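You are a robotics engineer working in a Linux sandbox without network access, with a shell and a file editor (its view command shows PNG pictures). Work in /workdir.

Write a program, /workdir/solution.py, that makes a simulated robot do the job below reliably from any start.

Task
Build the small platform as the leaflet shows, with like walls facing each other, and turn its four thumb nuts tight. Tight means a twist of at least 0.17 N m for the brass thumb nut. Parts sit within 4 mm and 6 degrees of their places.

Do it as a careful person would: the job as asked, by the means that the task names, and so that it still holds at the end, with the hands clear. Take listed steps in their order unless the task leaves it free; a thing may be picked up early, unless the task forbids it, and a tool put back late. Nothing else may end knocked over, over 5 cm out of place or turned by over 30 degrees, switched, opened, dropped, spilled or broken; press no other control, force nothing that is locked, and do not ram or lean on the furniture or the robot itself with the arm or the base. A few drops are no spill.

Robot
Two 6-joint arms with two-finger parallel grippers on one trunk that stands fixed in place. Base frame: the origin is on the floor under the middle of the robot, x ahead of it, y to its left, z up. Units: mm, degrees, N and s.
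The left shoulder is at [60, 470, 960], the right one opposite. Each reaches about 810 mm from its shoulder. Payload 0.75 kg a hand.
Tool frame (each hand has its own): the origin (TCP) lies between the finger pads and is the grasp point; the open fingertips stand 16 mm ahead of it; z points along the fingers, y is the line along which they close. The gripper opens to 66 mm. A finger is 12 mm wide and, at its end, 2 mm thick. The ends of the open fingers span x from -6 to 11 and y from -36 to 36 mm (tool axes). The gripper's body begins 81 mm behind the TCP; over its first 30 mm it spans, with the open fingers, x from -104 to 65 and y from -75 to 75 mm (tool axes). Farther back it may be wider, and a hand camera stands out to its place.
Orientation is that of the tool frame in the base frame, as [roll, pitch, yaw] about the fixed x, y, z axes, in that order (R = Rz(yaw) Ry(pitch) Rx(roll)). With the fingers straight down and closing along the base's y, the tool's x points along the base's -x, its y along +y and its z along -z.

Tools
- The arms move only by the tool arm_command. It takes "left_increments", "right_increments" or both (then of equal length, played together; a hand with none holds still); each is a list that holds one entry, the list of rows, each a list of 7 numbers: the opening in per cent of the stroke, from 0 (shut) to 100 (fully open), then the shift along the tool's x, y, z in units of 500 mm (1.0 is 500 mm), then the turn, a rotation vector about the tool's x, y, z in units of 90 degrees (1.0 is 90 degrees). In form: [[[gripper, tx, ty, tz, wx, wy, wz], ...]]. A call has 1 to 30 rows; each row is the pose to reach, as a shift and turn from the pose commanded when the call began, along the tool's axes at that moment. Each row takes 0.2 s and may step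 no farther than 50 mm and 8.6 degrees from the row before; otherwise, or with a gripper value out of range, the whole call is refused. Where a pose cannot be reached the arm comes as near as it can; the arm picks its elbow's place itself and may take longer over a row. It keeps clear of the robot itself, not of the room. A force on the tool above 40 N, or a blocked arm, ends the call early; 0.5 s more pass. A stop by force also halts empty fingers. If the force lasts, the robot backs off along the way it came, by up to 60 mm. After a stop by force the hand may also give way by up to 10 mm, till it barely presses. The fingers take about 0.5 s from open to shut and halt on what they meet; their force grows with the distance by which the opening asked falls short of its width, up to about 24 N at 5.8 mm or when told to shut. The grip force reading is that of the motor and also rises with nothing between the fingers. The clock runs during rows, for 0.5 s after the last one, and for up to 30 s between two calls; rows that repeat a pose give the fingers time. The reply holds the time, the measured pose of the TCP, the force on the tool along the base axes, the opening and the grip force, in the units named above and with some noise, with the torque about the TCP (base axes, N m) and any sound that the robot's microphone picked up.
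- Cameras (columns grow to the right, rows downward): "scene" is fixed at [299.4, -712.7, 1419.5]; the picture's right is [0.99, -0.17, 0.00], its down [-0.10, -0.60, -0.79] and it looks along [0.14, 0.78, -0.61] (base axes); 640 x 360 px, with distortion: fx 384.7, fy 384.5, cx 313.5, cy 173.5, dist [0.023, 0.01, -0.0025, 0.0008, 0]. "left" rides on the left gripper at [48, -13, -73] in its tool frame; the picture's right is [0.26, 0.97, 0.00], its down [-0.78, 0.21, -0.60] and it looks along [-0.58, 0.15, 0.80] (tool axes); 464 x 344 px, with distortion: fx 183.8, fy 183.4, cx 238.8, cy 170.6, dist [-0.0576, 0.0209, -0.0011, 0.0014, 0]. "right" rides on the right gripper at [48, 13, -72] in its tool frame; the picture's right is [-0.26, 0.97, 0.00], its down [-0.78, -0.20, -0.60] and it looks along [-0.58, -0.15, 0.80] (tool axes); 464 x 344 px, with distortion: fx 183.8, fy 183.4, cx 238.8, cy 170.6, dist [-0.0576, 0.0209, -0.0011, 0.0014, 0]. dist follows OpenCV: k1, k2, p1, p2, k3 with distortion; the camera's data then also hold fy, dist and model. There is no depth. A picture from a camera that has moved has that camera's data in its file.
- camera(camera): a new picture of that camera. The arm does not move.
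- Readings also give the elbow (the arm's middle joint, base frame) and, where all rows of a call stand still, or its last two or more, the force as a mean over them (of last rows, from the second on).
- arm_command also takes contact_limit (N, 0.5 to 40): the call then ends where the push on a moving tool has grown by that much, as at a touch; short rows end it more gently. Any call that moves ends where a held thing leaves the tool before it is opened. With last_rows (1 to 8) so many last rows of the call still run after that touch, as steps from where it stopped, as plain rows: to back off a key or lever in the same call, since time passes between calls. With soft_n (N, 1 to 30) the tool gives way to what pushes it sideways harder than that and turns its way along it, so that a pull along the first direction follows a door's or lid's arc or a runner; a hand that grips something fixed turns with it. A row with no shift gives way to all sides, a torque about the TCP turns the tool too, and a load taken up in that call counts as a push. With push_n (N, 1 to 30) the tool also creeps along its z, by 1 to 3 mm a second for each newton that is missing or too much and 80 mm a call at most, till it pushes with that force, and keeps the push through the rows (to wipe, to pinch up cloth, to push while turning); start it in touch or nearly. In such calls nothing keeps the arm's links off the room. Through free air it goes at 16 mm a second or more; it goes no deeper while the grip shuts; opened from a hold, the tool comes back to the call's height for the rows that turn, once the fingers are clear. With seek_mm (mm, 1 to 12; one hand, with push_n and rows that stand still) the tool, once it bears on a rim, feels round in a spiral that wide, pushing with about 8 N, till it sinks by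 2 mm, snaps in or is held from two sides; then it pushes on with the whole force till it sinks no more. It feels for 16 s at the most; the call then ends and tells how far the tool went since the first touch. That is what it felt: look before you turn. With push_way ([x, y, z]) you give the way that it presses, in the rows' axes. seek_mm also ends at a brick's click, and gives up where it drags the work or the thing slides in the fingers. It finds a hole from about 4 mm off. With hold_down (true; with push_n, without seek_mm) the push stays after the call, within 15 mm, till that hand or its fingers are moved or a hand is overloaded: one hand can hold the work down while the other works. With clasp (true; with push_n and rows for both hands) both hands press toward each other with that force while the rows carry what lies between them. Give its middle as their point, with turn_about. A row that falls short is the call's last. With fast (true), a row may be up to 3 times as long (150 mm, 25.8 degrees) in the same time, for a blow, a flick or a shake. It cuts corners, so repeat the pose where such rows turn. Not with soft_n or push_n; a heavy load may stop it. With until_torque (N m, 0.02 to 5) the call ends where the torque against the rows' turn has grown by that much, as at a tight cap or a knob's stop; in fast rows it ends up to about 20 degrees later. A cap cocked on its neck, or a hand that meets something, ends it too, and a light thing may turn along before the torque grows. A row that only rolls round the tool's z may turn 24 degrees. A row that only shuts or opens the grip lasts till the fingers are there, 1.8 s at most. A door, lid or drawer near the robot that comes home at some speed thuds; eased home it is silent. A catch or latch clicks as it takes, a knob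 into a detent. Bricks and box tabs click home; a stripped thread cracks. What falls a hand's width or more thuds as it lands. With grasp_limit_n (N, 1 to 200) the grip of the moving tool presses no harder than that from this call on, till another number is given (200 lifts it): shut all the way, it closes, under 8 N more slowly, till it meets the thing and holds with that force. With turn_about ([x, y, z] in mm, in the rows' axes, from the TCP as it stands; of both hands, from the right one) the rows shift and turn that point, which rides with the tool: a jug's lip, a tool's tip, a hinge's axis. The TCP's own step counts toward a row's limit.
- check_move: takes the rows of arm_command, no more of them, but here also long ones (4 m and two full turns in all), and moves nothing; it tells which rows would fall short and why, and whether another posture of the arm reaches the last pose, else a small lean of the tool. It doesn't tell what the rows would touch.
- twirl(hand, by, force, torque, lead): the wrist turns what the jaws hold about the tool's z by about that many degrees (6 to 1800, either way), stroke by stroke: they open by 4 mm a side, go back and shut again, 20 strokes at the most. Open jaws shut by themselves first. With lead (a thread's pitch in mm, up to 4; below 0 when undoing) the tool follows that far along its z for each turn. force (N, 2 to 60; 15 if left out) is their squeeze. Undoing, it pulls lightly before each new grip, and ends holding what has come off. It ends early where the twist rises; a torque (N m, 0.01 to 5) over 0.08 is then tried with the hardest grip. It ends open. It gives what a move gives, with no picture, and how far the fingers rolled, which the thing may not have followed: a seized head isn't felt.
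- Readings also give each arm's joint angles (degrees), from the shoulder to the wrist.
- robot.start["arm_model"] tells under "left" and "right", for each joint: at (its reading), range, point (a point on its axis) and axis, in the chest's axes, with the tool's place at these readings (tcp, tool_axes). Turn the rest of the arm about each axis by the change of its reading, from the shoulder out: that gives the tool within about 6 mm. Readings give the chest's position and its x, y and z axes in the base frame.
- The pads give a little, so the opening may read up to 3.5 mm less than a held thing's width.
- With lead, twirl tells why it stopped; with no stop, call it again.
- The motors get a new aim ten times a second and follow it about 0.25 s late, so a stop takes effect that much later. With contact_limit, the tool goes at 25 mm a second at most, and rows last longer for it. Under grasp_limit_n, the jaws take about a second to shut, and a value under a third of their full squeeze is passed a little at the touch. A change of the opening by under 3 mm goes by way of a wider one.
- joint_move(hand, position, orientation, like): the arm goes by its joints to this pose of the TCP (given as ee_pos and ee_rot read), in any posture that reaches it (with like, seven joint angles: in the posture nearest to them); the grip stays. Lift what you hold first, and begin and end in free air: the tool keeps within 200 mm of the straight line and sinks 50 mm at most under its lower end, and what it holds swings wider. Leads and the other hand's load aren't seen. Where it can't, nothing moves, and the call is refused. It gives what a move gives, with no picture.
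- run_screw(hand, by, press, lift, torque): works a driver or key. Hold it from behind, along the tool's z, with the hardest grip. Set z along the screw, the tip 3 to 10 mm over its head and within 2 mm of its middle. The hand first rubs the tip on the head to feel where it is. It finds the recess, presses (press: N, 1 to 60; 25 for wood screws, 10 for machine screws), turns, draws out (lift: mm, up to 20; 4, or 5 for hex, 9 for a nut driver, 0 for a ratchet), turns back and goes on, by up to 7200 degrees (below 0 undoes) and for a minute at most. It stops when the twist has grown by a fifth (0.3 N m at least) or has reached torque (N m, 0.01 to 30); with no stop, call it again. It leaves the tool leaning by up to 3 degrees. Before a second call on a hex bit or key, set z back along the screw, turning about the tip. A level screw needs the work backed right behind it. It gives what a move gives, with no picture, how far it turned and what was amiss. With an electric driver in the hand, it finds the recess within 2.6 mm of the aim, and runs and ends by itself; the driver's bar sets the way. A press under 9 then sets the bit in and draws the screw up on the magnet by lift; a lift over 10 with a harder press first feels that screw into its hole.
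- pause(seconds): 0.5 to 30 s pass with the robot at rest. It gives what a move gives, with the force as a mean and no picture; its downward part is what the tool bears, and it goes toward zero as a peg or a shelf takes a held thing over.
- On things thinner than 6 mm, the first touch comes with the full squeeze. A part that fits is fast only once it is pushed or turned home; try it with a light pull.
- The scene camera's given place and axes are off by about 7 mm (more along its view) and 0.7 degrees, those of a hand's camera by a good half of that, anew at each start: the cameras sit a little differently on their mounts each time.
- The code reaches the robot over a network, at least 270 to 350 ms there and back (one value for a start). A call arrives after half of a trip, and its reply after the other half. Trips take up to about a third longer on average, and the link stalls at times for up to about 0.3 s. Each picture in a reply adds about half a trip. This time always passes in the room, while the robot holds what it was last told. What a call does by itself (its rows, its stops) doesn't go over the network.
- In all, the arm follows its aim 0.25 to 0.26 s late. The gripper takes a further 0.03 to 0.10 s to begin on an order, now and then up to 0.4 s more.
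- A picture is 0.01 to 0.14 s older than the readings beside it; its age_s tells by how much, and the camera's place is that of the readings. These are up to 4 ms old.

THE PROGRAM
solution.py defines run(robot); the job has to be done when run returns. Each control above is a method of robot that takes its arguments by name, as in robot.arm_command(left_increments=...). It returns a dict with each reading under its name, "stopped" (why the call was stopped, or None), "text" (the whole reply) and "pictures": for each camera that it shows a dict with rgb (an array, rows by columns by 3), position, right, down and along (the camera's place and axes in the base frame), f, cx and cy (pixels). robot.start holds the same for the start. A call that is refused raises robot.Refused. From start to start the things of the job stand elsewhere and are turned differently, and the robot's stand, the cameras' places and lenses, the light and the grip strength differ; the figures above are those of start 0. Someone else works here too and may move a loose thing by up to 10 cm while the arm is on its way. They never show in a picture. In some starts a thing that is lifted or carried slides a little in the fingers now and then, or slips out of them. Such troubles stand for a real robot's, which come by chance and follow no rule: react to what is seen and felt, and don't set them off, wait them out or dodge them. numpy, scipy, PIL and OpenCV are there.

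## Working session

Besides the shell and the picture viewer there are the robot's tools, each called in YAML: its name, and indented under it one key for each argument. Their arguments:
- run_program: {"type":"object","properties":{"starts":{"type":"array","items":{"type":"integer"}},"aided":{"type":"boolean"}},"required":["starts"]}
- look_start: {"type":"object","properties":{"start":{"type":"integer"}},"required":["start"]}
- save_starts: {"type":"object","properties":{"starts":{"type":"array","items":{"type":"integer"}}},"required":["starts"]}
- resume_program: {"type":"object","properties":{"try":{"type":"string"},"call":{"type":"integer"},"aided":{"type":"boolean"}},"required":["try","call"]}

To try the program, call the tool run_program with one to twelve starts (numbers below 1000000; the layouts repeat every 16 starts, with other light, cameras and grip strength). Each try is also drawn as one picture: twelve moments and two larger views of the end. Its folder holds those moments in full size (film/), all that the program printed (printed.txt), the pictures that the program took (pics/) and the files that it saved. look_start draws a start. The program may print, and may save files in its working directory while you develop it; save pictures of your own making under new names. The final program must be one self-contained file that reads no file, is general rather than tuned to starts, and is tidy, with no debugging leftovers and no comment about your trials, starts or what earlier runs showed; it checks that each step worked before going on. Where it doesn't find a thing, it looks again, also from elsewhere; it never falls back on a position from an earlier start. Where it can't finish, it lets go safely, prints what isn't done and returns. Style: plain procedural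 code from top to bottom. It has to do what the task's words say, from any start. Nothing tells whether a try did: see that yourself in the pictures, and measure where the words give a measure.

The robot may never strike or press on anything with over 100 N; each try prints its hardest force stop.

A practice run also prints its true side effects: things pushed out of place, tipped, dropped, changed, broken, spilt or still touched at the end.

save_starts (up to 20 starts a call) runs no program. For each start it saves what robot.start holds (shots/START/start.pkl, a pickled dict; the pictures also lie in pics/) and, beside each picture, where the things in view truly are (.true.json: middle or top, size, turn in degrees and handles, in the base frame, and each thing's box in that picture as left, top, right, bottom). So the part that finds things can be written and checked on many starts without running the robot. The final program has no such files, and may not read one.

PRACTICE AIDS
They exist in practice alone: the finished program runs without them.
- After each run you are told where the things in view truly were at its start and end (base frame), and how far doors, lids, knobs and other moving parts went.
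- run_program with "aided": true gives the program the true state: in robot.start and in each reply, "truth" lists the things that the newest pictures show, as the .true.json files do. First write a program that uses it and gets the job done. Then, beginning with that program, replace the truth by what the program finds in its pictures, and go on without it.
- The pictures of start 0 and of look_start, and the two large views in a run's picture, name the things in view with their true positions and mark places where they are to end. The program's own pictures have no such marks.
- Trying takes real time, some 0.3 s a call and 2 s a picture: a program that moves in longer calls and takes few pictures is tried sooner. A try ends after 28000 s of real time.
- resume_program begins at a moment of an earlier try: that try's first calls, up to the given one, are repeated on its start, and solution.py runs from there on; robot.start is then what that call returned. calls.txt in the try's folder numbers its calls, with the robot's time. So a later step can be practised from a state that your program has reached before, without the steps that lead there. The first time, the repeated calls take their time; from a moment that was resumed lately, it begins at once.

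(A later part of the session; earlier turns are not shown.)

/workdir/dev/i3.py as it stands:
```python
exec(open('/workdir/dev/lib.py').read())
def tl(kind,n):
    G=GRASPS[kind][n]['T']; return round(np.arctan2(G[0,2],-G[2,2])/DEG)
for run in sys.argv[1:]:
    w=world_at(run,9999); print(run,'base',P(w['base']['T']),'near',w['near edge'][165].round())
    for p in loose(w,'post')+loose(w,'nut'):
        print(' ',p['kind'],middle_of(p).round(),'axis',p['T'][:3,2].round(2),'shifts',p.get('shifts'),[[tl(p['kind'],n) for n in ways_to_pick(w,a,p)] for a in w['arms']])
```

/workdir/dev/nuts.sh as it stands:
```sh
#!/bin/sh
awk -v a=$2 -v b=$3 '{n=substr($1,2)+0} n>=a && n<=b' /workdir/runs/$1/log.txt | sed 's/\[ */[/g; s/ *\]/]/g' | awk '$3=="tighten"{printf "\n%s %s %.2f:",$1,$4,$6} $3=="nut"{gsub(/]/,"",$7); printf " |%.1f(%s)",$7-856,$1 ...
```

```bash
cd /workdir; cat src/p5_room.py
```

```text
# ---------------------------------------------------------------- keeping clear

def of_kind(world, kind):
    return [thing for thing in world["things"] if thing["kind"] == kind]


def loose(world, kind):
    return [thing for thing in of_kind(world, kind) if thing["seat"] is None]


def seated(world, *kinds):
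    return [thing for thing in world["things"] if thing["seat"] is not None and thing["kind"] in kinds]


def all_but(world, *things):
    return [other for other in world["things"] if not any(other is thing for thing in things)]


def distance_in_plan(points, thing):
    """How far points are from a thing, seen from above."""
    away = (points - middle_of(thing)) * [1, 1, 0] @ thing["T"][:3, :3]
    return np.linalg.norm(np.maximum(abs(away) - np.array(thing["size"]) * [1, 1, 0.5], 0), axis=-1)


def edge_at(world, which, y):
    """The x at which the free table begins ("near") or ends ("far")."""
    return np.interp(y, GRID[0, :, 1], world[which + " edge"])


def put_base(world, T):
    """Notes a new pose of the base, and with it of everything that is seated on it."""
    world["base"]["T"] = T
    for thing in world["things"]:
        if thing["seat"] is not None:
            thing["T"] = T @ thing["seat"]


AMPLE = 20.0
FINGER_BALLS = np.array([[x, y, 16 - 59 * t, 3 * t] for t in np.linspace(0, 1, 11)
                         for x in np.linspace(-2 - 19 * t, 8 + 11 * t, 3 + int(3 * t))
                         for y in np.linspace(8 * t, 2.4 + 23 * t, 2 + int(2 * t))]
                        + [[x, 20, z, 15] for x in (-14, 14) for z in (-55, -72)])
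BODY_BALLS = np.array([[x, y, -84, 15] for x in (-9, 9) for y in np.linspace(-62, 62, 9)]
                      + [[x, y, -79, 14] for x in (32, 52) for y in (-13, 13)]
                      + [[x, y, -116, 22] for x in (-50, -72, -90) for y in (-10, 10)]
                      + [[-8, 0, -112, 32]] + [[0, 0, z, 40] for z in (-145, -172, -200)])


def surface_points(thing, spacing=10):
    half = np.array(thing["size"]) * [1, 1, 0.5]
    axes = [np.linspace(-side, side, 2 + int(2 * side / spacing)) for side in half]
    return np.stack(np.meshgrid(*axes), -1).reshape(-1, 3) + Z * half[2]


def room_around(world, balls, things):
    """How far these balls stay from the things and from the leaflet, which leans back from its foot."""
    points, radii = balls[:, :3], balls[:, 3]
    height = points[:, 2] - TABLE
    ahead = edge_at(world, "far", points[:, 1]) - points[:, 0]
    least = np.min(np.maximum(0.9 * ahead + 0.4 * height, height - 270) - radii)
    low, high = (points - radii[:, None]).min(0), (points + radii[:, None]).max(0)
    for thing in things:
        middle, half = middle_of(thing), np.multiply(thing["size"], [1, 1, 0.5])
        if np.all(np.maximum(low - middle, middle - high) - abs(thing["T"][:3, :3]) @ half < AMPLE):
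            beyond = np.maximum(abs((points - middle) @ thing["T"][:3, :3]) - half, 0)
            least = min(least, np.min(np.linalg.norm(beyond, axis=1) - radii))
    return min(least, AMPLE)


def room_from_robot(arm, balls):
    """How far these balls stay outside the margin that the robot keeps round its stand and the arm's column."""
    stand = np.linalg.norm(np.maximum(balls[:, [0, 2]] - [STAND_FRONT, STAND_TOP], 0), axis=1)
    column = np.linalg.norm(balls[:, :2] - arm["shoulder"][:2], axis=1) - COLUMN_RADIUS
    return np.min(np.minimum(stand, column) - balls[:, 3]) - 10


def hand_room(world, arm, T, gap, things):
    """How far hand and forearm stay from the things; below zero where they would meet the table or the robot."""
    finger = FINGER_BALLS + [0, gap / 2, 0, 0]
    hand = np.vstack([finger, finger * [1, -1, 1, 1], BODY_BALLS])
    hand[:, :3] = apply(T, hand[:, :3])
    if np.min(hand[:, 2] - 1.3 * hand[:, 3]) < TABLE:
        return -1.0
    q = backward(arm["shoulder"], T)
    forearm = hand[-1, :3] - np.arange(40, 300, 40)[:, None] * (turn(Z, q[0]) @ turn(Y, q[1] + q[2]))[:, 2]
    balls = np.vstack([hand, np.c_[forearm, np.full(len(forearm), 36)]])
    return min(room_around(world, balls, things), room_from_robot(arm, hand))


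def raised(arm, T, by):
    """A pose that much higher, drawn in towards the shoulder as far as the arm's reach demands."""
    wrist = T[:3, 3] + Z * by - T[:3, 2] * HAND - arm["shoulder"]
    excess = np.hypot(*wrist[:2]) - np.sqrt(WRIST_REACH ** 2 - wrist[2] ** 2)
    return shifted(T, Z * by - unit(wrist * [1, 1, 0]) * max(excess, 0))


def way_up(arm, T, height):
    """Joint path from a pose up to where the fingers, or what they hold, hang this high over the table."""
    lowest = T[2, 3] - FINGERTIP
    if arm["held"]:
        lowest = min(lowest, apply(T @ arm["grip"], box_corners(arm["held"]))[:, 2].min())
    rise = max(TABLE + height - lowest, 0)
    return [joints_for(arm, raised(arm, T, by) if by else T) for by in np.linspace(0, rise, 2 + int(rise / 25))]


def path_room(world, arm, path):
    things, rooms = all_but(world, arm["held"]), []
    for q in path:
        T = tool_at(arm, q)
        rooms.append(hand_room(world, arm, T, max(arm["opening"], arm["gap"]), things))
        if arm["held"]:
            points = apply(T @ arm["grip"], surface_points(arm["held"]))
            rooms.append(room_around(world, np.c_[points, np.zeros(len(points))], things))
    return min(rooms)


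def park(world, arm):
    rest = around_shoulder(arm, 0, 230, 1050)
    if np.linalg.norm(tool_at(arm)[:3, 3] - rest[:3, 3]) > 60:
        cross(world, arm, rest)


def cross(world, arm, goal):
    """Goes up, over everything and down to the goal."""
    for height in (160, 200, 240, 300):
        up, down = way_up(arm, tool_at(arm), height), way_up(arm, goal, height)[::-1]
        over = arc(arm, up[-1], down[0])
        if path_room(world, arm, over) > 15:
            break
    follow(arm, up[1:] + over + down[1:])


def travel(world, arm, goal):
    """Sends the other arm out of the way, and this one to the goal."""
    for other in world["arms"]:
        if other is not arm:
            park(world, other)
    cross(world, arm, goal)


# ---------------------------------------------------------------- taking stock

SURE_FIT, GOOD_FIT, FAIR_FIT = 0.7, 0.62, 0.52
# Bearing, radius, tilt and roll of the poses from which an arm looks over its half of the table.
OVERVIEW = [(-10, 240, 0, -15), (25, 260, 0, -15), (58, 340, 0, -15), (58, 490, 18, -15), (25, 480, 18, -15),
            (-8, 460, 18, -15)]
SECOND_OVERVIEW = [(0, 560, 25, 135), (25, 570, 25, 135), (50, 560, 25, 135), (62, 430, 5, 60), (30, 400, 0, 60),
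                   (0, 380, 0, -70), (30, 540, 20, -100)]
# Tool height, tilt, roll and swing to the side of the poses from which an arm looks at one place.
CLOSE_VIEWS = [(1000, 5, -110, 0), (940, 0, -45, 0), (960, 25, 0, 40), (960, 25, 0, -40), (940, 0, 45, 0),
               (1000, 5, 110, 0)]
NEAR_VIEWS = [(800, 10, 0, 0), (800, 0, -90, 0), (800, 0, 90, 0)]
COUNT = {"plate": 1, "rack": 1, "post": 4, "nut": 4}


def nearest_of(arms, point):
    return min(arms, key=lambda arm: np.linalg.norm(point - arm["shoulder"]))


def nearest_free_arm(world, point):
    return nearest_of([arm for arm in world["arms"] if not arm["held"]], point)


def view_of(arm, point, z, tilt, roll, aside):
    """A tool pose from which the hand's camera sees a point clear of the fingers; None if there is none."""
    sight = arm["mount"][:3, :3] @ [0, -0.33, 1]
    for more in range(0, 60, 5):
        R = pointing(heading_to(arm, point) + aside * DEG, (tilt + more) * DEG, roll * DEG)
        eye, way = R @ arm["mount"][:3, 3], R @ sight
        T = pose(R, point - eye + way * (z + eye[2] - point[2]) / way[2])
        if way[2] < -0.3 and reachable(arm, shifted(T, Z * 30)):
            return T
    return None


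def look_from(world, arm, poses):
    shots = []
    if not arm["held"]:
        arm["opening"] = STROKE
    for T in poses:
        if T is not None and hand_room(world, arm, T, STROKE, all_but(world, arm["held"])) > 15:
            travel(world, arm, T)
            shots.append(take_shot(arm))
    return shots


def look_over(world, arm, views):
    poses = [around_shoulder(arm, bearing * DEG, radius, 1060, tilt * DEG, roll * DEG * arm["side"])
             for bearing, radius, tilt, roll in views]
    return look_from(world, arm, poses)


def look_at(world, arm, point, views):
    return look_from(world, arm, [view_of(arm, point, *view) for view in views])


def overlaps(thing, others):
    return any(hidden(middle_of(a) + 0.01, middle_of(a)[None], [b])[0]
               for other in others for a, b in ((thing, other), (other, thing)))


def clearly_best(results):
    """Of pairs of support and pose the first, unless another is clearly better."""
    best = max(results, key=lambda result: result[0])
    return best if best[0] > results[0][0] + 0.06 else results[0]


def confirm(world, shots, thing, reach):
    """Seeks a resting thing close to where it is thought to be; returns its edges' share of support."""
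    turns, start, results = thing["kind"] != "nut" or lean_of(thing["T"]) > 1, thing["T"], []
    for span in (3, reach):
        thing["T"] = start
        results.append((pin_down(shots, thing, span, turns * min(span, 45) * DEG, world["things"]), thing["T"]))
    support, thing["T"] = clearly_best(results)
    return support


def best_pose(world, shots, thing, poses, reach, yaw_range):
    """Gives a thing the one of these poses that fits best, in doubt the first; returns its edges' share of support."""
    results = []
    for T in poses:
        thing["T"] = T
        results.append((pin_down(shots, thing, reach, yaw_range * DEG, world["things"]), thing["T"]))
    support, thing["T"] = clearly_best(results)
    log("hint", thing["kind"], P(thing["T"]), ' '.join('%d' % (100 * result[0]) for result in results))
    return support


def floors(world):
    """Height over the table and carrier of each level on which a part may lie."""
    carriers = (of_kind(world, "base") + of_kind(world, "plate")) * world["surveyed"]
    return [(0, None)] + [(thing["T"][2, 3] + thing["size"][2] - TABLE, thing) for thing in carriers]


def candidates(world, shots, kind, floor, carrier):
    """Support and thing for each find of a kind on a level."""
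    for poses, reach, yaw_range in hints([dict(shot, T=shifted(shot["T"], -Z * floor)) for shot in shots], kind):
        poses = [shifted(T, Z * floor) for T in poses]
        thing = new_thing(kind, poses[0])
        if overlaps(thing, world["things"]) or (carrier and distance_in_plan(middle_of(thing), carrier) > 0):
            continue
        if best_pose(world, shots, thing, poses, reach, yaw_range) > FAIR_FIT:
            letdowns = sum(np.linalg.norm(middle_of(thing) - place) < 25 for place in world["false finds"])
            yield confirm(world, shots, thing, 12) - 0.08 * letdowns, thing


def adopt(world, shots, thing):
    """Adds a find to the known things, if one is missing and there is room for it on the table."""
    x, y, _ = middle_of(thing)
    on_table = edge_at(world, "near", y) - 15 < x < edge_at(world, "far", y) + 5
    if on_table and thing["kind"] in missing(world) and not overlaps(thing, world["things"]):
        world["things"].append(thing)
        if thing["kind"] == "rack":
            stock_rack(world, shots, thing)
        if thing["kind"] == "plate" and thing["T"][2, 3] > TABLE + 9:
            world["things"].append(new_thing("rest", flat(x, y, yaw_of(thing["T"]))))


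def examine(world, part):
    """Looks from close by on what and which way up a part lies, and whether it leans; forgets it if it is not there."""
    kind, middle, others = part["kind"], middle_of(part), all_but(world, part)
    levels = [floor for floor, carrier in floors(world) if abs(TABLE + floor - middle[2]) < 70
              and not (carrier is part or carrier and distance_in_plan(middle, carrier) > 20)]
    near = [(z + max(levels), *angles) for z, *angles in NEAR_VIEWS if kind == "nut"]
    shots = look_at(world, nearest_free_arm(world, middle), middle, near + CLOSE_VIEWS[1:5])
    poses = [T for floor in levels for T in resting_poses(kind, flat(*middle[:2], 0, TABLE + floor))]
    support = best_pose(world, shots, part, [part["T"]] + poses * (kind != "plate"), 16, 15)
    results = [(support, part["T"])]
    results.append((refine(shots, part, [3, 3, 5, 5 * DEG, 5 * DEG, 2 * DEG], (4, 3, 2, 1.2, 0.7), others), part["T"]))
    support, part["T"] = clearly_best(results)
    part["examined"] = True
    for shot in shots[:3]: snap(shot, [part], world["things"])
    log("examined", kind, len(shots), [round(r[0], 2) for r in results], round(np.arccos(np.clip(part["T"][2, 2], -1, 1)) / DEG), true_place(part))
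    if support < FAIR_FIT:
        world["things"] = others
        world["false finds"].append(middle)


def find_table_edges(world, shots):
    """Notes, for each y, where the free table begins and where the leaflet or the wall ends it."""
    plan = seen_from_above(shots, "dull", [0])
    for thing in world["things"]:
        plan[np.all(abs(apply(inverse(thing["T"]), GRID))[..., :2] < np.add(thing["size"][:2], 10), 2)] = -1
    dullness, ys = np.cumsum(plan, 0), GRID[0, :, 1]
    slope, middle = theilslopes(GRID[np.argmax(dullness[:70], 0), 0, 0][50:-50], ys[50:-50])[:2]
    world["near edge"] = middle + slope * ys
    dullness = np.cumsum(plan - 0.5, 0)
    world["far edge"] = minimum_filter1d(median_filter(GRID[np.argmin(dullness, 0), 0, 0], 21), 9)


def brightness(shots, panel, others):
    points = apply(panel["T"], [[x, y, 85] for x in (-40, 0, 40) for y in (-2.5, 2.5)])
    values = []
    for shot in shots:
        pixels = project(shot, points)
        shown = sample(shot["free"], pixels) & ~hidden(shot["T"][:3, 3], points, others)
        values += list(sample(shot["rgb"], pixels[shown]).mean(1))
    return np.median(values) if values else 0.0


def stock_rack(world, shots, rack):
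    """Adds the panels that stand in the rack; the two lighter ones are the white ones."""
    panels = [new_thing("panel", rack["T"] @ slot) for slot in RACK_SLOTS]
    world["things"] += panels
    panels.sort(key=lambda panel: brightness(shots, panel, world["things"]))
    log("panels", [brightness(shots, panel, world["things"]) for panel in panels])
    for panel, colour in zip(panels, ("black", "black", "white", "white")):
        panel["colour"] = colour


def missing(world):
    return [kind for kind in COUNT if len(of_kind(world, kind)) < COUNT[kind]]


def take_stock(world, shots, doubtful):
    """Finds the missing things in the pictures, and takes more from other places as long as any are missing. Doubtful
    finds, each with its support, count only if nothing better turns up."""
    for arm in [None] + world["arms"]:
        if arm and missing(world):
            shots += look_over(world, arm, SECOND_OVERVIEW)
        for level in floors(world):
            for kind in missing(world):
                for support, thing in candidates(world, shots, kind, *level):
                    log("found", kind, round(support, 2), P(thing["T"]))
                    if support > SURE_FIT:
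                        adopt(world, shots, thing)
                    elif support > GOOD_FIT:
                        doubtful.append((support, thing))
                    if kind not in missing(world):
                        break
    for _, thing in sorted(doubtful, key=lambda find: -find[0]):
        adopt(world, shots, dict(thing, examined=False))


def survey(world, robot):
    """Calibrates both arms on the base, and finds all parts."""
    arms, shots = [new_arm(robot, name) for name in ("left", "right")], []
    world.update({"arms": arms, "things": [], "false finds": [], "pulls": 0,
                  "near edge": np.full(GRID.shape[1], STAND_FRONT + 15), "far edge": GRID[-1, :, 0]})
    for arm in arms:
        own = look_over(world, arm, OVERVIEW)
        open_to(arm, 25)
        own.append(take_shot(arm))
        if calibrate_mount(arm, own) < GOOD_FIT:
            raise Trouble(f"the {arm['name']} camera does not show the fingers")
        shots += own
    for arm in arms + [None]:
        sightings = base_sightings(shots)
        if sightings:
            break
        if not arm:
            raise Trouble("the base is not to be seen")
        shots += look_over(world, arm, SECOND_OVERVIEW)
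    base = world["base"] = new_thing("base", middlemost([T for _, T in sightings]))
    for arm in arms[::-1]:
        shots += look_at(world, arm, base["T"][:3, 3] + Z * 25, CLOSE_VIEWS)
    for _ in range(2):
        calibrate_roughly(arms, shots, base)
    support = share(calibrate_finely(arms, shots, [base], [base], (4, 3, 2, 1.2, 0.8)))
    log("calibrated", support)
    if support < 0.68:
        raise Trouble("the pictures of the base do not agree")
    world["things"] = [base] + [new_thing("rod", None, seat=pose(np.eye(3), c * ROD_AT)) for c in CORNERS]
    put_base(world, base["T"])
    take_stock(world, shots, [])
    marks = [thing for thing in world["things"] if thing["kind"] in ("base", "plate", "post", "nut")]
    calibrate_finely(arms, shots, marks, world["things"], (1.2, 0.8, 0.6))
    put_base(world, base["T"])
    find_table_edges(world, shots)
    for thing in world["things"]:
        thing.setdefault("examined", thing["T"][2, 2] > 0.9)
    world["surveyed"] = True
```

```bash
cd /workdir; for s in 19 21 27; do echo "== $s"; grep -E "DROP|truth|TROUBLE|MISSING|found|examined|plan |fetch|shift" runs/046_start$s/log.txt | sed 's/np.float64//g; s/  */ /g' | cut -c1-170 | tail -32; done; python3 dev/i3.py 046_start19 046_start21 046_start27 2>&1 | tail -30
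```

```text
== 19
[710 1684s] examined plate 4 [(0.95), (0.95)] 8 T(-5.8 2.2 0.7 y-60 t8)
[710 1684s] plan plate [(0.5)]
[743 1750s] plan nut [(1.8), (1.9), (5.2)]
[759 1785s] ===== DROP nut 13
[759 1785s] TROUBLE in seat practice drop
[759 1785s] TROUBLE practice drop
[794 1851s] found nut 0.76 [ 588.4 -189.5 740. ] rv[0. 0. 8.4]
[794 1851s] found nut 0.75 [459.8 17.2 752. ] rv[105. -36.7 105. ]
[794 1851s] truth [('b nut', (471.0, 11.0, 752.0), 90), (' post', (398.0, -45.0, 800.0), 180)]
[794 1851s] MISSING []
[809 1894s] examined nut 7 [(0.78), (0.8)] 0 T(-5.0 2.2 0.0 y26 t0)
[818 1916s] examined nut 4 [(0.71), (0.72)] 90 T(-4.8 0.6 0.0 y-129 t90)
[818 1916s] plan nut [(1.9), (2.5), (5.1), (110.5)]
[850 1980s] plan nut [(2.5), (5.1), (110.5)]
[883 2050s] plan nut [(5.1), (110.5)]
[906 2101s] TROUBLE in seat the nut does not go in
[929 2146s] plan nut [(110.5)]
[929 2146s] TROUBLE no nut is to be had for the next step
[964 2215s] truth [('b nut', (471.0, 11.0, 752.0), 90), (' post', (399.0, -45.0, 800.0), 180)]
[964 2215s] MISSING []
[964 2215s] plan nut [(110.5)]
[964 2215s] TROUBLE no nut is to be had for the next step
[999 2282s] truth [('b nut', (471.0, 11.0, 752.0), 90), (' post', (399.0, -45.0, 800.0), 180)]
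[999 2282s] MISSING []
[999 2282s] plan nut [(110.5)]
[999 2282s] TROUBLE no nut is to be had for the next step
[1034 2349s] truth [('b nut', (471.0, 11.0, 752.0), 90), (' post', (399.0, -45.0, 800.0), 180)]
[1034 2349s] MISSING []
[1034 2349s] plan nut [(110.5)]
[1034 2349s] TROUBLE no nut is to be had for the next step
[1069 2416s] truth [('b nut', (471.0, 11.0, 752.0), 90), (' post', (399.0, -45.0, 800.0), 180)]
[1069 2416s] MISSING []
== 21
[156 372s] found nut 0.66 [ 500.1 -285.2 752. ] rv[-20.1 -88.4 -20.1]
[171 418s] found nut 0.67 [484. -39.1 740. ] rv[0. 0. 8.4]
[171 418s] truth [('b nut', (477.0, -40.0, 752.0), 90)]
[171 418s] MISSING []
[180 448s] examined post 4 [(0.78), (0.78)] 0 T(3.0 2.2 0.0 y96 t0)
[193 485s] examined nut 6 [(0.57), (0.57)] 0 T(8.0 -1.0 -4.0 y60 t90)
[193 485s] pull plan 9.3 [[479.0, 171.0], [448.0, 116.0], [260.0, -15.0]] [346. 26. 740.] rv[ 0. 0. 70.4]
[196 496s] TROUBLE the nut is not where it was
[244 589s] found nut 0.69 [475.4 -34. 752. ] rv[108.9 -31.6 108.9]
[244 589s] found nut 0.54 [159.5 599.1 752. ] rv[-126.5 -1.7 -126.5]
[259 654s] found nut 0.65 [484.3 -39.6 740. ] rv[ 0. 0. -0.]
[259 654s] found nut 0.64 [ 497.3 -270.9 752. ] rv[ 37.6 -84.2 37.6]
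[274 701s] found nut 0.64 [485. -40.1 740. ] rv[ 0. 0. -8.4]
[274 701s] truth [('b nut', (477.0, -40.0, 752.0), 90)]
[274 701s] MISSING []
[286 742s] examined nut 6 [(0.63), (0.63)] 90 T(5.6 2.4 0.0 y60 t90)
[286 742s] pull plan 11.7 [[507.0, 39.0], [353.0, 92.0], [258.0, -23.0]] [335.6 32.3 740. ] rv[ 0. 0. -9.6]
[309 797s] fetch nut right [482.7 -37.5 762.3] rv[-45. 164.3 3.9] [370.1 -39.9 762.3] rv[-77.9 152.2 6.8]
[337 872s] examined nut 7 [(0.7), (0.7)] 90 T(5.6 2.8 0.0 y-127 t90)
[374 958s] TROUBLE the right arm was stopped: stopped in row 1 (right hand): the held thing left the tool; the commanded pose is now the measured one
[422 1049s] found nut 0.73 [ 511.3 -387.5 740. ] rv[ 0. 0. -8.4]
[422 1049s] truth [('b nut', (513.0, -178.0, 752.0), 90), ('b nut', (508.0, -392.0, 748.0), 180)]
[422 1049s] MISSING []
[437 1120s] examined nut 7 [(0.79), (0.81)] 0 T(4.5 1.8 0.0 y10 t0)
[453 1165s] examined nut 7 [(0.72), (0.73)] 90 T(5.8 2.3 0.0 y-147 t90)
[468 1205s] examined nut 7 [(0.76), (0.78)] 180 T(5.9 2.6 0.0 y6 t180)
[468 1205s] pull plan 5.7 [[507.0, 39.0], [387.0, 72.0], [260.0, -9.0]] [344.3 35.9 740. ] rv[ 0. 0. -16.8]
[511 1321s] plan post [(1.5), (2.0), (2.1), (7.6)]
[523 1353s] TROUBLE in seat the right arm was stopped: stopped in row 11 (right hand): the held thing left the tool; the commanded pose is now the measured one
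[523 1353s] TROUBLE the right arm was stopped: stopped in row 11 (right hand): the held thing left the tool; the commanded pose is now the measured one
[571 1447s] truth [('b nut', (536.0, -424.0, 752.0), 90), ('b nut', (513.0, -178.0, 752.0), 90)]
[571 1447s] MISSING []
== 27
[715 1870s] TROUBLE practice drop
[750 1935s] truth []
[750 1935s] MISSING []
[758 1953s] examined plate 4 [(0.89), (0.89)] 0 T(1.5 -2.1 1.2 y-109 t0)
[758 1953s] plan plate [(11.8)]
[768 1976s] TROUBLE the plate is not in the fingers
[804 2044s] truth []
[804 2044s] MISSING []
[812 2061s] examined plate 4 [(0.89), (0.9)] 1 T(2.2 -2.3 1.1 y-110 t0)
[812 2061s] plan plate [(11.8)]
[845 2133s] plan nut [(1.8), (1.8), (3.0), (4.4)]
[877 2203s] plan nut [(1.8), (3.0), (4.5)]
[889 2232s] ===== DROP nut 17
[889 2232s] TROUBLE in seat practice drop
[889 2232s] TROUBLE practice drop
[924 2295s] found nut 0.59 [389.1 258.9 740. ] rv[ 0. 0. -8.4]
[939 2333s] found nut 0.62 [388.8 262.9 752. ] rv[ 71.3 -67.9 71.3]
[954 2375s] found nut 0.62 [388.8 262.9 752. ] rv[ 71.3 -67.9 71.3]
[954 2375s] found nut 0.45 [ 814.4 -241.1 752. ] rv[ 66.3 -71.1 66.3]
[954 2375s] truth [('b nut', (386.0, 258.0, 752.0), 90)]
[954 2375s] MISSING ['nut']
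[954 2375s] plan nut [(1.9), (4.4)]
[970 2422s] ===== DROP nut 14
[970 2422s] TROUBLE in seat practice drop
[970 2422s] TROUBLE practice drop
[1005 2486s] found nut 0.75 [321. -41.1 756. ] rv[ 0. 180. -0.]
[1005 2486s] found nut 0.61 [389.1 259.2 740. ] rv[ 0. 0. -8.4]
[1005 2486s] found nut 0.58 [ 150.6 -528.3 752. ] rv[-70.3 -68.6 -70.3]
[1020 2525s] found nut 0.58 [388.5 259.5 740. ] rv[ 0. 0. -8.4]
[1035 2570s] found nut 0.58 [388.6 259.5 740. ] rv[ 0. 0. -8.4]
[1035 2570s] truth [('b nut', (318.0, -39.0, 748.0), 180), ('b nut', (386.0, 258.0, 752.0), 90)]
[1035 2570s] MISSING ['nut']
046_start19 base [327.8  26.1 740. ] rv[ -0.   -0.  -90.8] near 230.0
  nut [466.  12. 752.] axis [ 0.78 -0.63  0.  ] shifts None [[], []]
046_start21 base [357.9  38.6 740. ] rv[  0.    0.  -18.1] near 230.0
  post [389. 500. 790.] axis [0. 0. 1.] shifts 1 [[-50, -40, -30, -20, -10, 0, 10, 20, 30, 40, 48, 49, 50, 50, 50, 49, 48, 58, 59, 60, 60, 60, 59, 58, 69, 69, 70, 70, 70, 69, 69], []]
  post [ 318. -162.  790.] axis [0. 0. 1.] shifts None [[-50, -40, -30, 40, 48, 49, 50, 50, 50, 49, 48, 58, 59, 60, 60, 60, 69, 69, 70], [-40, -30, -20, -10, 0, 10, 20, 30, 40, 48, 49, 50, 50, 50, 49, 48, 58, 59, 60, 60, 60, 59, 69, 69, 70, 70, 70]]
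  post [ 400. -139.  790.] axis [0. 0. 1.] shifts None [[48], [-40, -30, -20, -10, 0, 10, 20, 30, 40, 48, 49, 50, 50, 50, 49]]
  post [ 386. -198.  790.] axis [0. 0. 1.] shifts None [[50], [-50, -40, -30, -20, -10, 0, 10, 20, 30, 40, 48, 49, 50, 50, 50, 49, 48, 59, 60, 60, 60, 59, 58, 69, 70, 70, 70, 69, 69]]
  nut [329. 281. 748.] axis [0. 0. 1.] shifts 1 [[-40, -25, 0, 12, 24, 36, 50], []]
  nut [363. 382. 748.] axis [0. 0. 1.] shifts None [[-40, -25, 0, 12, 24, 36, 50], []]
  nut [ 519. -175.  752.] axis [ 0.6 -0.8  0. ] shifts 2 [[], [-90, 50, 65, 90, 115]]
  nut [ 543. -420.  752.] axis [-0.15  0.99  0.  ] shifts 1 [[], [-130, -90, -40, 50, 65, 90, 115, 140]]
046_start27 base [368.2 147.7 740. ] rv[ 0.   0.  -2.5] near 230.0
  nut [374.   4. 748.] axis [0. 0. 1.] shifts None [[-25, 0, 24, 36], [-40, -25, 0, 12, 24, 36, 50]]
  nut [321. -41. 748.] axis [ 0. -0. -1.] shifts None [[], [-130, 140]]
```

```bash
cd /workdir; cat src/p8_plan.py
```

```text
# ---------------------------------------------------------------- which part goes where, by which arm

TRACK_MARGIN = 22.0
MOST_SHIFTS, MOST_PULLS = 6, 8


def free_seats(world, kind, seats=None):
    taken = [part["seat"][:2, 3] for part in seated(world, kind)]
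    return [seat for seat in seats or SEATS[kind] if all(np.linalg.norm(seat[:2, 3] - place) > 5 for place in taken)]


def in_the_way(part, track):
    return any(distance_in_plan(apply(part["T"], box_corners(part)), ghost).min() < TRACK_MARGIN for ghost in track)


def match(world, parts, seats, track=()):
    """Pairs parts with seats, easiest first. Each pair names the arms that serve its seat and, if one of them
    can also pick the part up, how."""
    if not (parts and seats):
        return []
    ends = [[ways_to_seat(world, arm, parts[0], seat) for arm in world["arms"]] for seat in seats]
    table = []
    for part in parts:
        picks = [{} if in_the_way(part, track) else ways_to_pick(world, arm, part) for arm in world["arms"]]
        table.append([])
        for seat_ends in ends:
            users = [arm for arm, end in zip(world["arms"], seat_ends) if end]
            remoteness = min([np.linalg.norm(middle_of(part) - arm["shoulder"]) for arm in users] + [2000])
            options = [{"cost": IMPOSSIBLE + (remoteness / 200) ** 2, "arm": None}]
            for arm, start, end in zip(world["arms"], picks, seat_ends):
                options += [{"cost": start[n][0] + 2 * end[n][0], "arm": arm, "from": start[n][1], "grasp": n,
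                             "seat": inverse(world["base"]["T"]) @ end[n][1]} for n in start if n in end]
            table[-1].append(dict(min(options, key=lambda option: option["cost"]), part=part, users=users))
    rows, columns = linear_sum_assignment([[pair["cost"] for pair in row] for row in table])
    return sorted((table[row][column] for row, column in zip(rows, columns)), key=lambda pair: pair["cost"])


def free_spots(world, part, users, track):
    """Poses in which a part could stand, on the table or, a panel, in the rack; and how ill each suits the users."""
    others = all_but(world, part) + list(track)
    if part["kind"] == "panel":
        spots = np.array([rack["T"] @ slot for rack in of_kind(world, "rack") for slot in RACK_SLOTS])
        rooms = [distance_in_plan(spots[:, :3, 3], thing) for thing in others if thing["kind"] != "rack"]
    else:
        points = GRID[::5, 35:-35:5].reshape(-1, 3)
        spots = np.array([flat(*point[:2], heading_to(nearest_of(users, point), point)) for point in points])
        near, far = (edge_at(world, which, points[:, 1]) for which in ("near", "far"))
        rooms = [distance_in_plan(points, thing) for thing in others] + [points[:, 0] - near, far - points[:, 0]]
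        rooms = np.subtract(rooms, part["size"][0])
    room, moved = np.min(rooms, 0), np.linalg.norm(spots[:, :2, 3] - middle_of(part)[:2], axis=1)
    reach = np.min([np.linalg.norm(spots[:, :2, 3] - arm["shoulder"][:2], axis=1) for arm in users], 0)
    costs = np.maximum(abs(reach - 430) - 110, 0) / 8 + 4 * ramp(room, 73, 28) + moved / 200
    usable = (room > 28) & ((moved > 30) | toppled(part))
    return spots[usable], costs[usable]


def ways_to_leave(world, arm, part, spot, numbers):
    """Grasp, cost and pose for each way to stand a part on a spot or, if it has toppled, to lay it there so that it
    can be stood up next."""
    found = [(number, cost, T) for number, (cost, T) in ways(world, arm, part, spot, numbers, 25).items()]
    for yaw in range(30, 360, 60) if toppled(part) and not found and part["kind"] != "panel" else ():
        lying = spot @ flat(0, 0, yaw * DEG, 0) @ on_its_side(part["kind"])
        if ways(world, arm, part, spot, ways(world, arm, part, lying, range(len(GRASPS[part["kind"]])), 35), 25):
            found += [(number, cost + 30, T)
                      for number, (cost, T) in ways(world, arm, part, lying, numbers, 25).items()]
    return found


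def plan_shift(world, part, users, track):
    """A way to put a part where one of the users has it within easy reach; None if there is none."""
    spots, costs = free_spots(world, part, users, track)
    options = []
    for arm in world["arms"]:
        picks = ways_to_pick(world, arm, part)
        span = np.linalg.norm(spots[:, :2, 3] - arm["shoulder"][:2], axis=1)
        limit = max([WRIST_REACH - 10 + HAND * abs(GRASPS[part["kind"]][n]["T"][0, 2]) for n in picks] + [0])
        usable = np.flatnonzero(span < limit)
        ranked = usable[np.argsort((costs + 5 * ramp(span, 560, 760))[usable])]
        for k in np.r_[ranked[:8], ranked[8:120:16]]:
            options += [(costs[k] + picks[n][0] + cost, arm, picks[n][1], n, T)
                        for n, cost, T in ways_to_leave(world, arm, part, spots[k], picks)]
    return min(options, key=lambda option: option[0])[1:] if options else None


def squared(part, T):
    """The pose into which a lying post swings when the fingers shut on it from T. A nut stays as it is."""
    skew = wrap(np.angle(in_plan(T[:3, 1]) / in_plan(part["T"][:3, 2])) + 90 * DEG, np.pi) * (part["kind"] == "post")
    return twisted(part["T"], np.r_[0, 0, 0, Z * skew], apply(inverse(part["T"]) @ T, Z * FINGERTIP))


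def pinches(world, part):
    """Cost, arm and tool pose for each way in which the wide open fingers get round a toppled part at all."""
    post, top = part["kind"] == "post", apply(part["T"], box_corners(part))[:, 2].max()
    for arm, along, depth in product(world["arms"], (24, 50, 76) if post else [8], (18, 9) if post else [18]):
        tips = np.r_[apply(part["T"], Z * along)[:2], max(top - depth, TABLE + 5)]
        for swing, tilt in product(range(-90, 91, 15), range(0, 56, 5)):
            R = pointing(heading_to(arm, tips) + swing * DEG, tilt * DEG)
            T = pose(R, tips - R @ [3, 0, FINGERTIP])
            if not liftable(arm, T):
                continue
            room = min(hand_room(world, arm, raised(arm, T, up), STROKE, world["things"]) for up in (0, 40, 80))
            points = apply(squared(part, T), surface_points(part))
            jostles = room_around(world, np.c_[points, np.zeros(len(points))], all_but(world, part)) < 1
            if room > 2:
                swept = np.linalg.norm(points - apply(part["T"], surface_points(part)), axis=1).max()
                yield tilt / 10 + abs(along - 50) / 8 - depth - room + jostles * swept, arm, T


def plan_fetch(world, part):
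    """Arm and tool poses for taking a toppled part to a free spot; None if even that cannot be done."""
    for _, arm, T in sorted(pinches(world, part), key=lambda pinch: pinch[0])[:6]:
        spots, costs = free_spots(world, part, [arm], [])
        middle = middle_of(dict(part, T=squared(part, T)))
        for spot in spots[np.argsort(costs)[:200]]:
            R = pointing(yaw_of(spot), lean_of(T))
            end = pose(R, np.r_[spot[:2, 3], middle[2]] - R @ apply(inverse(T), middle))
            if liftable(arm, end) and hand_room(world, arm, end, STROKE, all_but(world, part)) > 3:
                return arm, T, end
    return None


def fetch(world, part, arm, start, end):
    """Pinches a toppled part that no proper grasp reaches, and lays it down where one does."""
    log("fetch", part["kind"], arm["name"], P(start), P(end))
    arm["opening"] = STROKE
    travel(world, arm, raised(arm, start, 45))
    lower(arm, start)
    for gap in (58, 50, 42, 34):
        open_to(arm, gap)
    part["T"] = squared(part, start)
    take_hold(arm, part)
    log("  shut", arm["gap"], miss(arm, start))
    move(arm, raised(arm, start, 35), 6)
    if arm["gap"] < 10:
        raise Trouble(f"the {part['kind']} is not in the fingers")
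    travel(world, arm, raised(arm, end, 35))
    lower(arm, end)
    let_go(arm)
    part["T"] = end @ inverse(start) @ part["home"]
    examine(world, part)


def shift_one(world, pairs, track=()):
    """Brings the part of one of these pairs nearer to an arm that serves its seat; tells whether it did."""
    for pair in pairs:
        part = pair["part"]
        if part.get("shifts", 0) >= MOST_SHIFTS:
            continue
        plan = plan_shift(world, part, pair["users"] or world["arms"], track)
        makeshift = not plan and toppled(part) and part["kind"] in ("post", "nut") and plan_fetch(world, part)
        if plan or makeshift:
            part["shifts"] = part.get("shifts", 0) + 1
            if plan:
                arm, start, number, end = plan
                pick(world, arm, part, start, number)
                put_down(world, arm, end)
            else:
                fetch(world, part, *makeshift)
            return True
    return False


def hindrances(world, track):
    """Pairs whose part lies in the base's track, or could not be seated from where it is once the platform stands
    at the track's end."""
    here = world["base"]["T"]
    put_base(world, track[-1]["T"])
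    pairs = match(world, loose(world, "post"), free_seats(world, "post"), track[1:])
    world["things"].append(new_thing("platform", track[-1]["T"]))
    pairs += match(world, loose(world, "nut"), free_seats(world, "nut"), track[1:])
    world["things"].pop()
    put_base(world, here)
    return [pair for pair in pairs if not pair["arm"]]


# ---------------------------------------------------------------- drawing the base within reach
# Places on the table are complex numbers here.

TRAIL = 76.0  # the base's friction resists turning as if it all acted this far from the middle


def in_plan(points):
    return points[..., 0] + 1j * points[..., 1]


def wrist_places(world, kind, seats):
    """Arm, cost and place of the wrist, relative to the base, for each way to bring a part over one of these seats.
    Panels and plate must be seated with the grasp by which they are picked up."""
    grasps = [(arm, number) for arm in world["arms"] for number in range(len(GRASPS[kind]))]
    if kind in ("panel", "plate"):
        picks = [{(arm["name"], n) for arm in world["arms"] for n in ways_to_pick(world, arm, part)
                  if GRASPS[kind][n]["seats"]} for part in loose(world, kind)]
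        grasps = [(arm, n) for arm, n in grasps if all((arm["name"], n) in each for each in picks if each)] or grasps
    return [[(arm, GRASPS[kind][n]["cost"], apply(same @ GRASPS[kind][n]["T"], -Z * HAND) + Z * (ENTRY[kind] + 8))
             for same in alike(kind, seat)[:TURNS_ALIKE[kind]] for arm, n in grasps if GRASPS[kind][n]["seats"]]
            for seat in seats]


def demands(world):
    """The wrist places for each thing that is still to be done on the base."""
    wanted = [places for kind in ("post", "panel") for places in wrist_places(world, kind, free_seats(world, kind))]
    if loose(world, "plate"):
        wanted += 2 * [sum(wrist_places(world, "plate", [SEATS["plate"][pair] for pair in white_pairs(world)]), [])]
    rods = free_seats(world, "nut") + [nut["seat"] for nut in seated(world, "nut") if "twist" not in nut]
    return wanted + [[(arm, 0, seat[:3, 3] + Z * (FINGERTIP + HAND)) for arm in world["arms"]] for seat in rods]


def footing(world, centres, yaws):
    """How far the base's feet, which are under its rods, stand from the table's edge."""
    feet = np.multiply.outer(in_plan(CORNERS * ROD_AT), np.exp(1j * yaws)) + centres
    return np.min(feet.real - edge_at(world, "near", feet.imag), 0)


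def awkwardness(world, wanted, centres, yaws):
    """How near the table's edge the base would be at each of these places, and how much the hands would have to tilt
    and stretch."""
    total = np.interp(footing(world, centres, yaws), [0, 8, 15, 22, 30], [300, 30, 6, 1, 0])
    turns = np.exp(1j * yaws)
    for places in wanted:
        costs = []
        for arm, cost, wrist in places:
            away = centres + in_plan(wrist) * turns - in_plan(arm["shoulder"])
            span = np.hypot(abs(away), TABLE + wrist[2] - arm["shoulder"][2])
            costs.append(cost + np.interp(span, [560, 588, WRIST_REACH, 1400], [0, 1, 12, 112]))
        total = total + np.min(costs, 0)
    return total


def white_pairs(world):
    """Which of the two pairs of facing sides may take the white walls."""
    for panel in seated(world, "panel"):
        return [int((abs(panel["seat"][0, 3]) > 30) == (panel["colour"] == "white"))]
    return [0, 1]


def trail(base, corner, legs):
    """Step by step, the rod's places and the base's places and turns while the rod is led along two legs."""
    yaw = np.full(legs.shape[1], yaw_of(base["T"]))
    rod = in_plan(base["T"][:3, 3]) + corner * np.exp(1j * yaw)
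    rods, yaws = [rod], [yaw]
    for step in np.repeat(legs / 8, 8, axis=0):
        lever = corner * np.exp(1j * yaws[-1])
        yaws.append(yaws[-1] + (lever.conj() * step).imag / (abs(corner) ** 2 + TRAIL ** 2))
        rods.append(rods[-1] + step)
    return np.array(rods), np.array(rods) - corner * np.exp(1j * np.array(yaws)), np.array(yaws)


def pull_costs(world, wanted, movable, corner, legs):
    rods, centres, yaws = trail(world["base"], corner, legs)
    pushed = np.sum(np.maximum(-(np.diff(rods, axis=0).conj() * (rods - centres)[1:]).real, 0), 0) / abs(corner)
    doubt = 2 * DEG + 0.08 * np.sum(abs(np.diff(yaws, axis=0)), 0) + pushed * 0.1 * DEG
    costs = np.mean([awkwardness(world, wanted, rods[-1] - corner * np.exp(1j * yaw), yaw)
                     for yaw in (yaws[-1] - doubt, yaws[-1] + doubt)], 0)
    span = np.min([abs(rods - in_plan(arm["shoulder"])).max(0) for arm in world["arms"]], 0)
    costs += abs(legs).sum(0) / 150 + pushed / 30 + 2 * ramp(span, 580, 680) + 1000 * (span > 700)
    for thing in world["things"]:
        if thing["seat"] is None and thing is not world["base"]:
            outline = np.unique(np.round(in_plan(apply(thing["T"], surface_points(thing, 25)))))
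            local = (outline - centres[..., None]) * np.exp(-1j * yaws)[..., None]
            room = np.maximum(abs(local.real), abs(local.imag)).min(2) - SIZE["base"][0]
            if any(thing is other for other in movable):
                costs += 1.5 * (room.min(0) < TRACK_MARGIN)
            else:
                costs += 3 * ramp(room[1:].min(0), 35, 5) + 1000 * (room.min(0) < min(room[0, 0] - 1, 6))
    corners = centres[..., None] + in_plan(CORNERS * SIZE["base"]) * np.exp(1j * yaws)[..., None]
    inside = footing(world, centres, yaws)
    behind = (corners.real - edge_at(world, "far", corners.imag)).max(2)
    return costs + 1000 * ((inside.min(0) < min(inside[0, 0] - 1, 18)) | (behind.max(0) > max(behind[0, 0] + 3, -20)))


def plan_pull(world):
    """The rod's way and the base's track for the best pull on a rod; no way if none is worth the trouble."""
    base, wanted, chance = world["base"], demands(world), np.random.default_rng(0)
    movable = [part for part in loose(world, "post") + loose(world, "nut")
               if part.get("shifts", 0) < MOST_SHIFTS and any(ways_to_pick(world, arm, part) for arm in world["arms"])]
    least = awkwardness(world, wanted, in_plan(base["T"][:3, 3]), yaw_of(base["T"])) - (5 if world["pulls"] else 2.5)
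    log("awkward", round(least, 1))
    way, track = [], [new_thing("base", base["T"])]
    for corner in in_plan(CORNERS * ROD_AT) if least > 0 and world["pulls"] < MOST_PULLS else []:
        legs = np.zeros((2, 40))
        for spread in (90, 40, 20, 10, 5):
            scatter = in_plan(chance.normal(size=(2, 1200, 2))) * chance.uniform(0, 1.5 * spread, 1200)
            legs = np.hstack([legs, np.repeat(legs, 30, axis=1) + scatter])
            costs = pull_costs(world, wanted, movable, corner, legs)
            legs = legs[:, np.argsort(costs)[:40]]
        if costs.min() < least:
            rods, centres, yaws = (values[:, 0] for values in trail(base, corner, legs[:, :1]))
            least, way = costs.min(), [np.array([rod.real, rod.imag, TABLE + ROD_TOP - 5]) for rod in rods[::8]]
            track = [new_thing("base", flat(centre.real, centre.imag, yaw)) for centre, yaw in zip(centres, yaws)]
    if way: log("pull plan", round(least, 1), np.array(way)[:, :2].round().tolist(), P(track[-1]["T"]))
    return way, track


def pull(world, way, goal):
    """Takes a rod by its tip and draws the base along."""
    def span(arm, point):
        return np.linalg.norm(point - arm["shoulder"])

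    arm = min(world["arms"], key=lambda each: max(span(each, point) for point in way))
    farthest = max(way, key=lambda point: span(arm, point))
    poses = [shifted(hand_on(arm, farthest, [3, 0, 12]), point - farthest) for point in way]
    rod = apply(inverse(world["base"]["T"]), way[0])
    arm["opening"] = 44
    world["pulls"] += 1
    travel(world, arm, raised(arm, poses[0], 45))
    sight_base(world, take_shot(arm))
    poses[0] = shifted(poses[0], apply(world["base"]["T"], rod) - way[0])
    move(arm, shifted(poses[0], Z * 3), 6)
    nudge_to(arm, poses[0], 1.5)
    open_to(arm, 0)
    log("pull", arm["name"], round(lean_of(poses[0]) / DEG), "gap", arm["gap"])
    for T in poses[1:]:
        if arm["gap"] < 1:
            raise Trouble("the rod is not between the fingers")
        move(arm, T, 6)
        log("  leg", miss(arm, T), arm["gap"], arm["force"])
    put_base(world, shifted(goal, miss(arm, poses[-1]) * [1, 1, 0]))
    open_to(arm, 44)
    move(arm, raised(arm, tool_at(arm), 45), 10)
    locate_base(world, arm)
```

```bash
cd /workdir; grep -E "DROP|TROUBLE" runs/046_start21/log.txt | cut -c1-140; tail -3 runs/046_start21/printed.txt | cut -c1-200; for s in 16 18 24 29 31; do echo == $s; grep -E "DROP|TROUBLE" runs/046_start$s/log.txt | grep -v -E "practice drop|in seat" | cut -c1-140; done; cat dev/x31.py dev/plan.py dev/x37.py dev/i3.py
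```

```text
[93 216s] TROUBLE the right arm was stopped: stopped in row 8 (right hand): the held thing left the tool; the commanded pose is now the meas
[196 496s] TROUBLE the nut is not where it was
[374 958s] TROUBLE the right arm was stopped: stopped in row 1 (right hand): the held thing left the tool; the commanded pose is now the mea
[523 1353s] TROUBLE in seat the right arm was stopped: stopped in row 11 (right hand): the held thing left the tool; the commanded pose is n
[523 1353s] TROUBLE the right arm was stopped: stopped in row 11 (right hand): the held thing left the tool; the commanded pose is now the m
Setback: the right arm was stopped: stopped in row 1 (right hand): the held thing left the tool; the commanded pose is now the measured one.
Setback: the right arm was stopped: stopped in row 11 (right hand): the held thing left the tool; the commanded pose is now the measured one.
CRASH RuntimeError: practice ends: part lost
== 16
[109 243s] TROUBLE the nut is not where it was
[587 1322s] ===== DROP plate 7
[725 1631s] ===== DROP nut 16
[818 1826s] ===== DROP nut 17
== 18
[445 1006s] ===== DROP plate 14
== 24
[194 439s] ===== DROP post 15
[602 1417s] ===== DROP plate 14
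[720 1677s] ===== DROP nut 15
[806 1879s] ===== DROP nut 15
== 29
[152 354s] ===== DROP post 13
[368 938s] TROUBLE no post is to be had for the next step
== 31
[115 269s] ===== DROP post 16
[595 1445s] ===== DROP plate 10
[715 1715s] ===== DROP nut 15
[828 1970s] ===== DROP nut 18
# panel drops in travel: where do they land?
_send=send; DROP={'row':None}
def send(arm,aims,gently=False):
    k=DROP['row']
    if k is None or not arm['held']: return _send(arm,aims,gently)
    DROP['row']=None; k=min(k,len(aims)-1); aims=aims[:k+1]
    sh=SHOULDER[arm['name']]; back=inverse(forward(sh,arm['aim'])); steps=[back@forward(sh,a) for a in aims]
    rows=[[0.0 if i<k-2 else (GRIPS[arm['held']['kind']][2]+5)*1.5]+(s[:3,3]/500).tolist()+(to_rotvec(s)/(90*DEG)).tolist() for i,s in enumerate(steps)]
    order(arm,'arm_command',**{arm['name']+'_increments':[rows]}); relax(arm); open_to(arm,0)
    log('===== DROP',arm['held']['kind'],k)
    raise Trouble('practice drop')
PLAN={'post':1,'nut':2,'plate':1}
# in-travel drops, no tightening
_carry=carry_over; _pick=pick; STATE={'plan':None,'fresh':False}
def pick(world,arm,part,T,number):
    _pick(world,arm,part,T,number); STATE['fresh']=True
def carry_over(world,arm,T,height):
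    if STATE['plan'] is None:
        STATE['rng']=np.random.default_rng(int(world['base']['T'][0,3]*100)); STATE['plan']=dict(PLAN)
    k=arm['held']['kind']; rng=STATE['rng']; fresh,STATE['fresh']=STATE['fresh'],False
    if fresh and STATE['plan'].get(k) and 'bound for' in arm['held'] and rng.uniform()<{'post':.4,'nut':.6,'plate':1,'panel':.4}[k]:
        STATE['plan'][k]-=1; DROP['row']=int(rng.integers(*{'plate':(7,15),'panel':(6,9)}.get(k,(10,22))))
    return _carry(world,arm,T,height)
_look_again=look_again
def look_again(world):
    SPY[0].truths=[]; SPY[0].camera(camera='scene')
    try: _look_again(world)
    finally:
        log('  truth',list({(t['name'][-5:],tuple(t['centre']),t['tilt']) for ts in SPY[0].truths for t in ts if t['tilt']>3 and 'leaf' not in t['name'] or 'nut' in t['name'] and 749<t['centre'][2]<868}))
    log('MISSING',missing(world))
    STATE['lost']=STATE.get('lost',0)+1 if missing(world) else 0
    key=str(undone(world))+str(STATE['plan']); STATE[key]=STATE.get(key,0)+1
    if STATE['lost']>1 or STATE[key]>3: checkpoint(world,'lost'); raise RuntimeError('practice ends: part lost')
_undone=undone
def undone(world): return {k:v for k,v in _undone(world).items() if 'tighten' not in k}
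_main=main
def main(robot):
    try: _main(robot)
    except KeyError as e:
        if 'twist' not in str(e): raise
        print('all set')
exec(open('/workdir/dev/lib.py').read())
def tl(kind,n):
    G=GRASPS[kind][n]['T']; return round(np.arctan2(G[0,2],-G[2,2])/DEG)
for run in sys.argv[1:]:
    w=world_at(run,9999); print(run,'base',P(w['base']['T']),'near',w['near edge'][165].round())
    for p in loose(w,'post')+loose(w,'nut'):
        print(' ',p['kind'],middle_of(p).round(),'axis',p['T'][:3,2].round(2),'shifts',p.get('shifts'),[[tl(p['kind'],n) for n in ways_to_pick(w,a,p)] for a in w['arms']])
```

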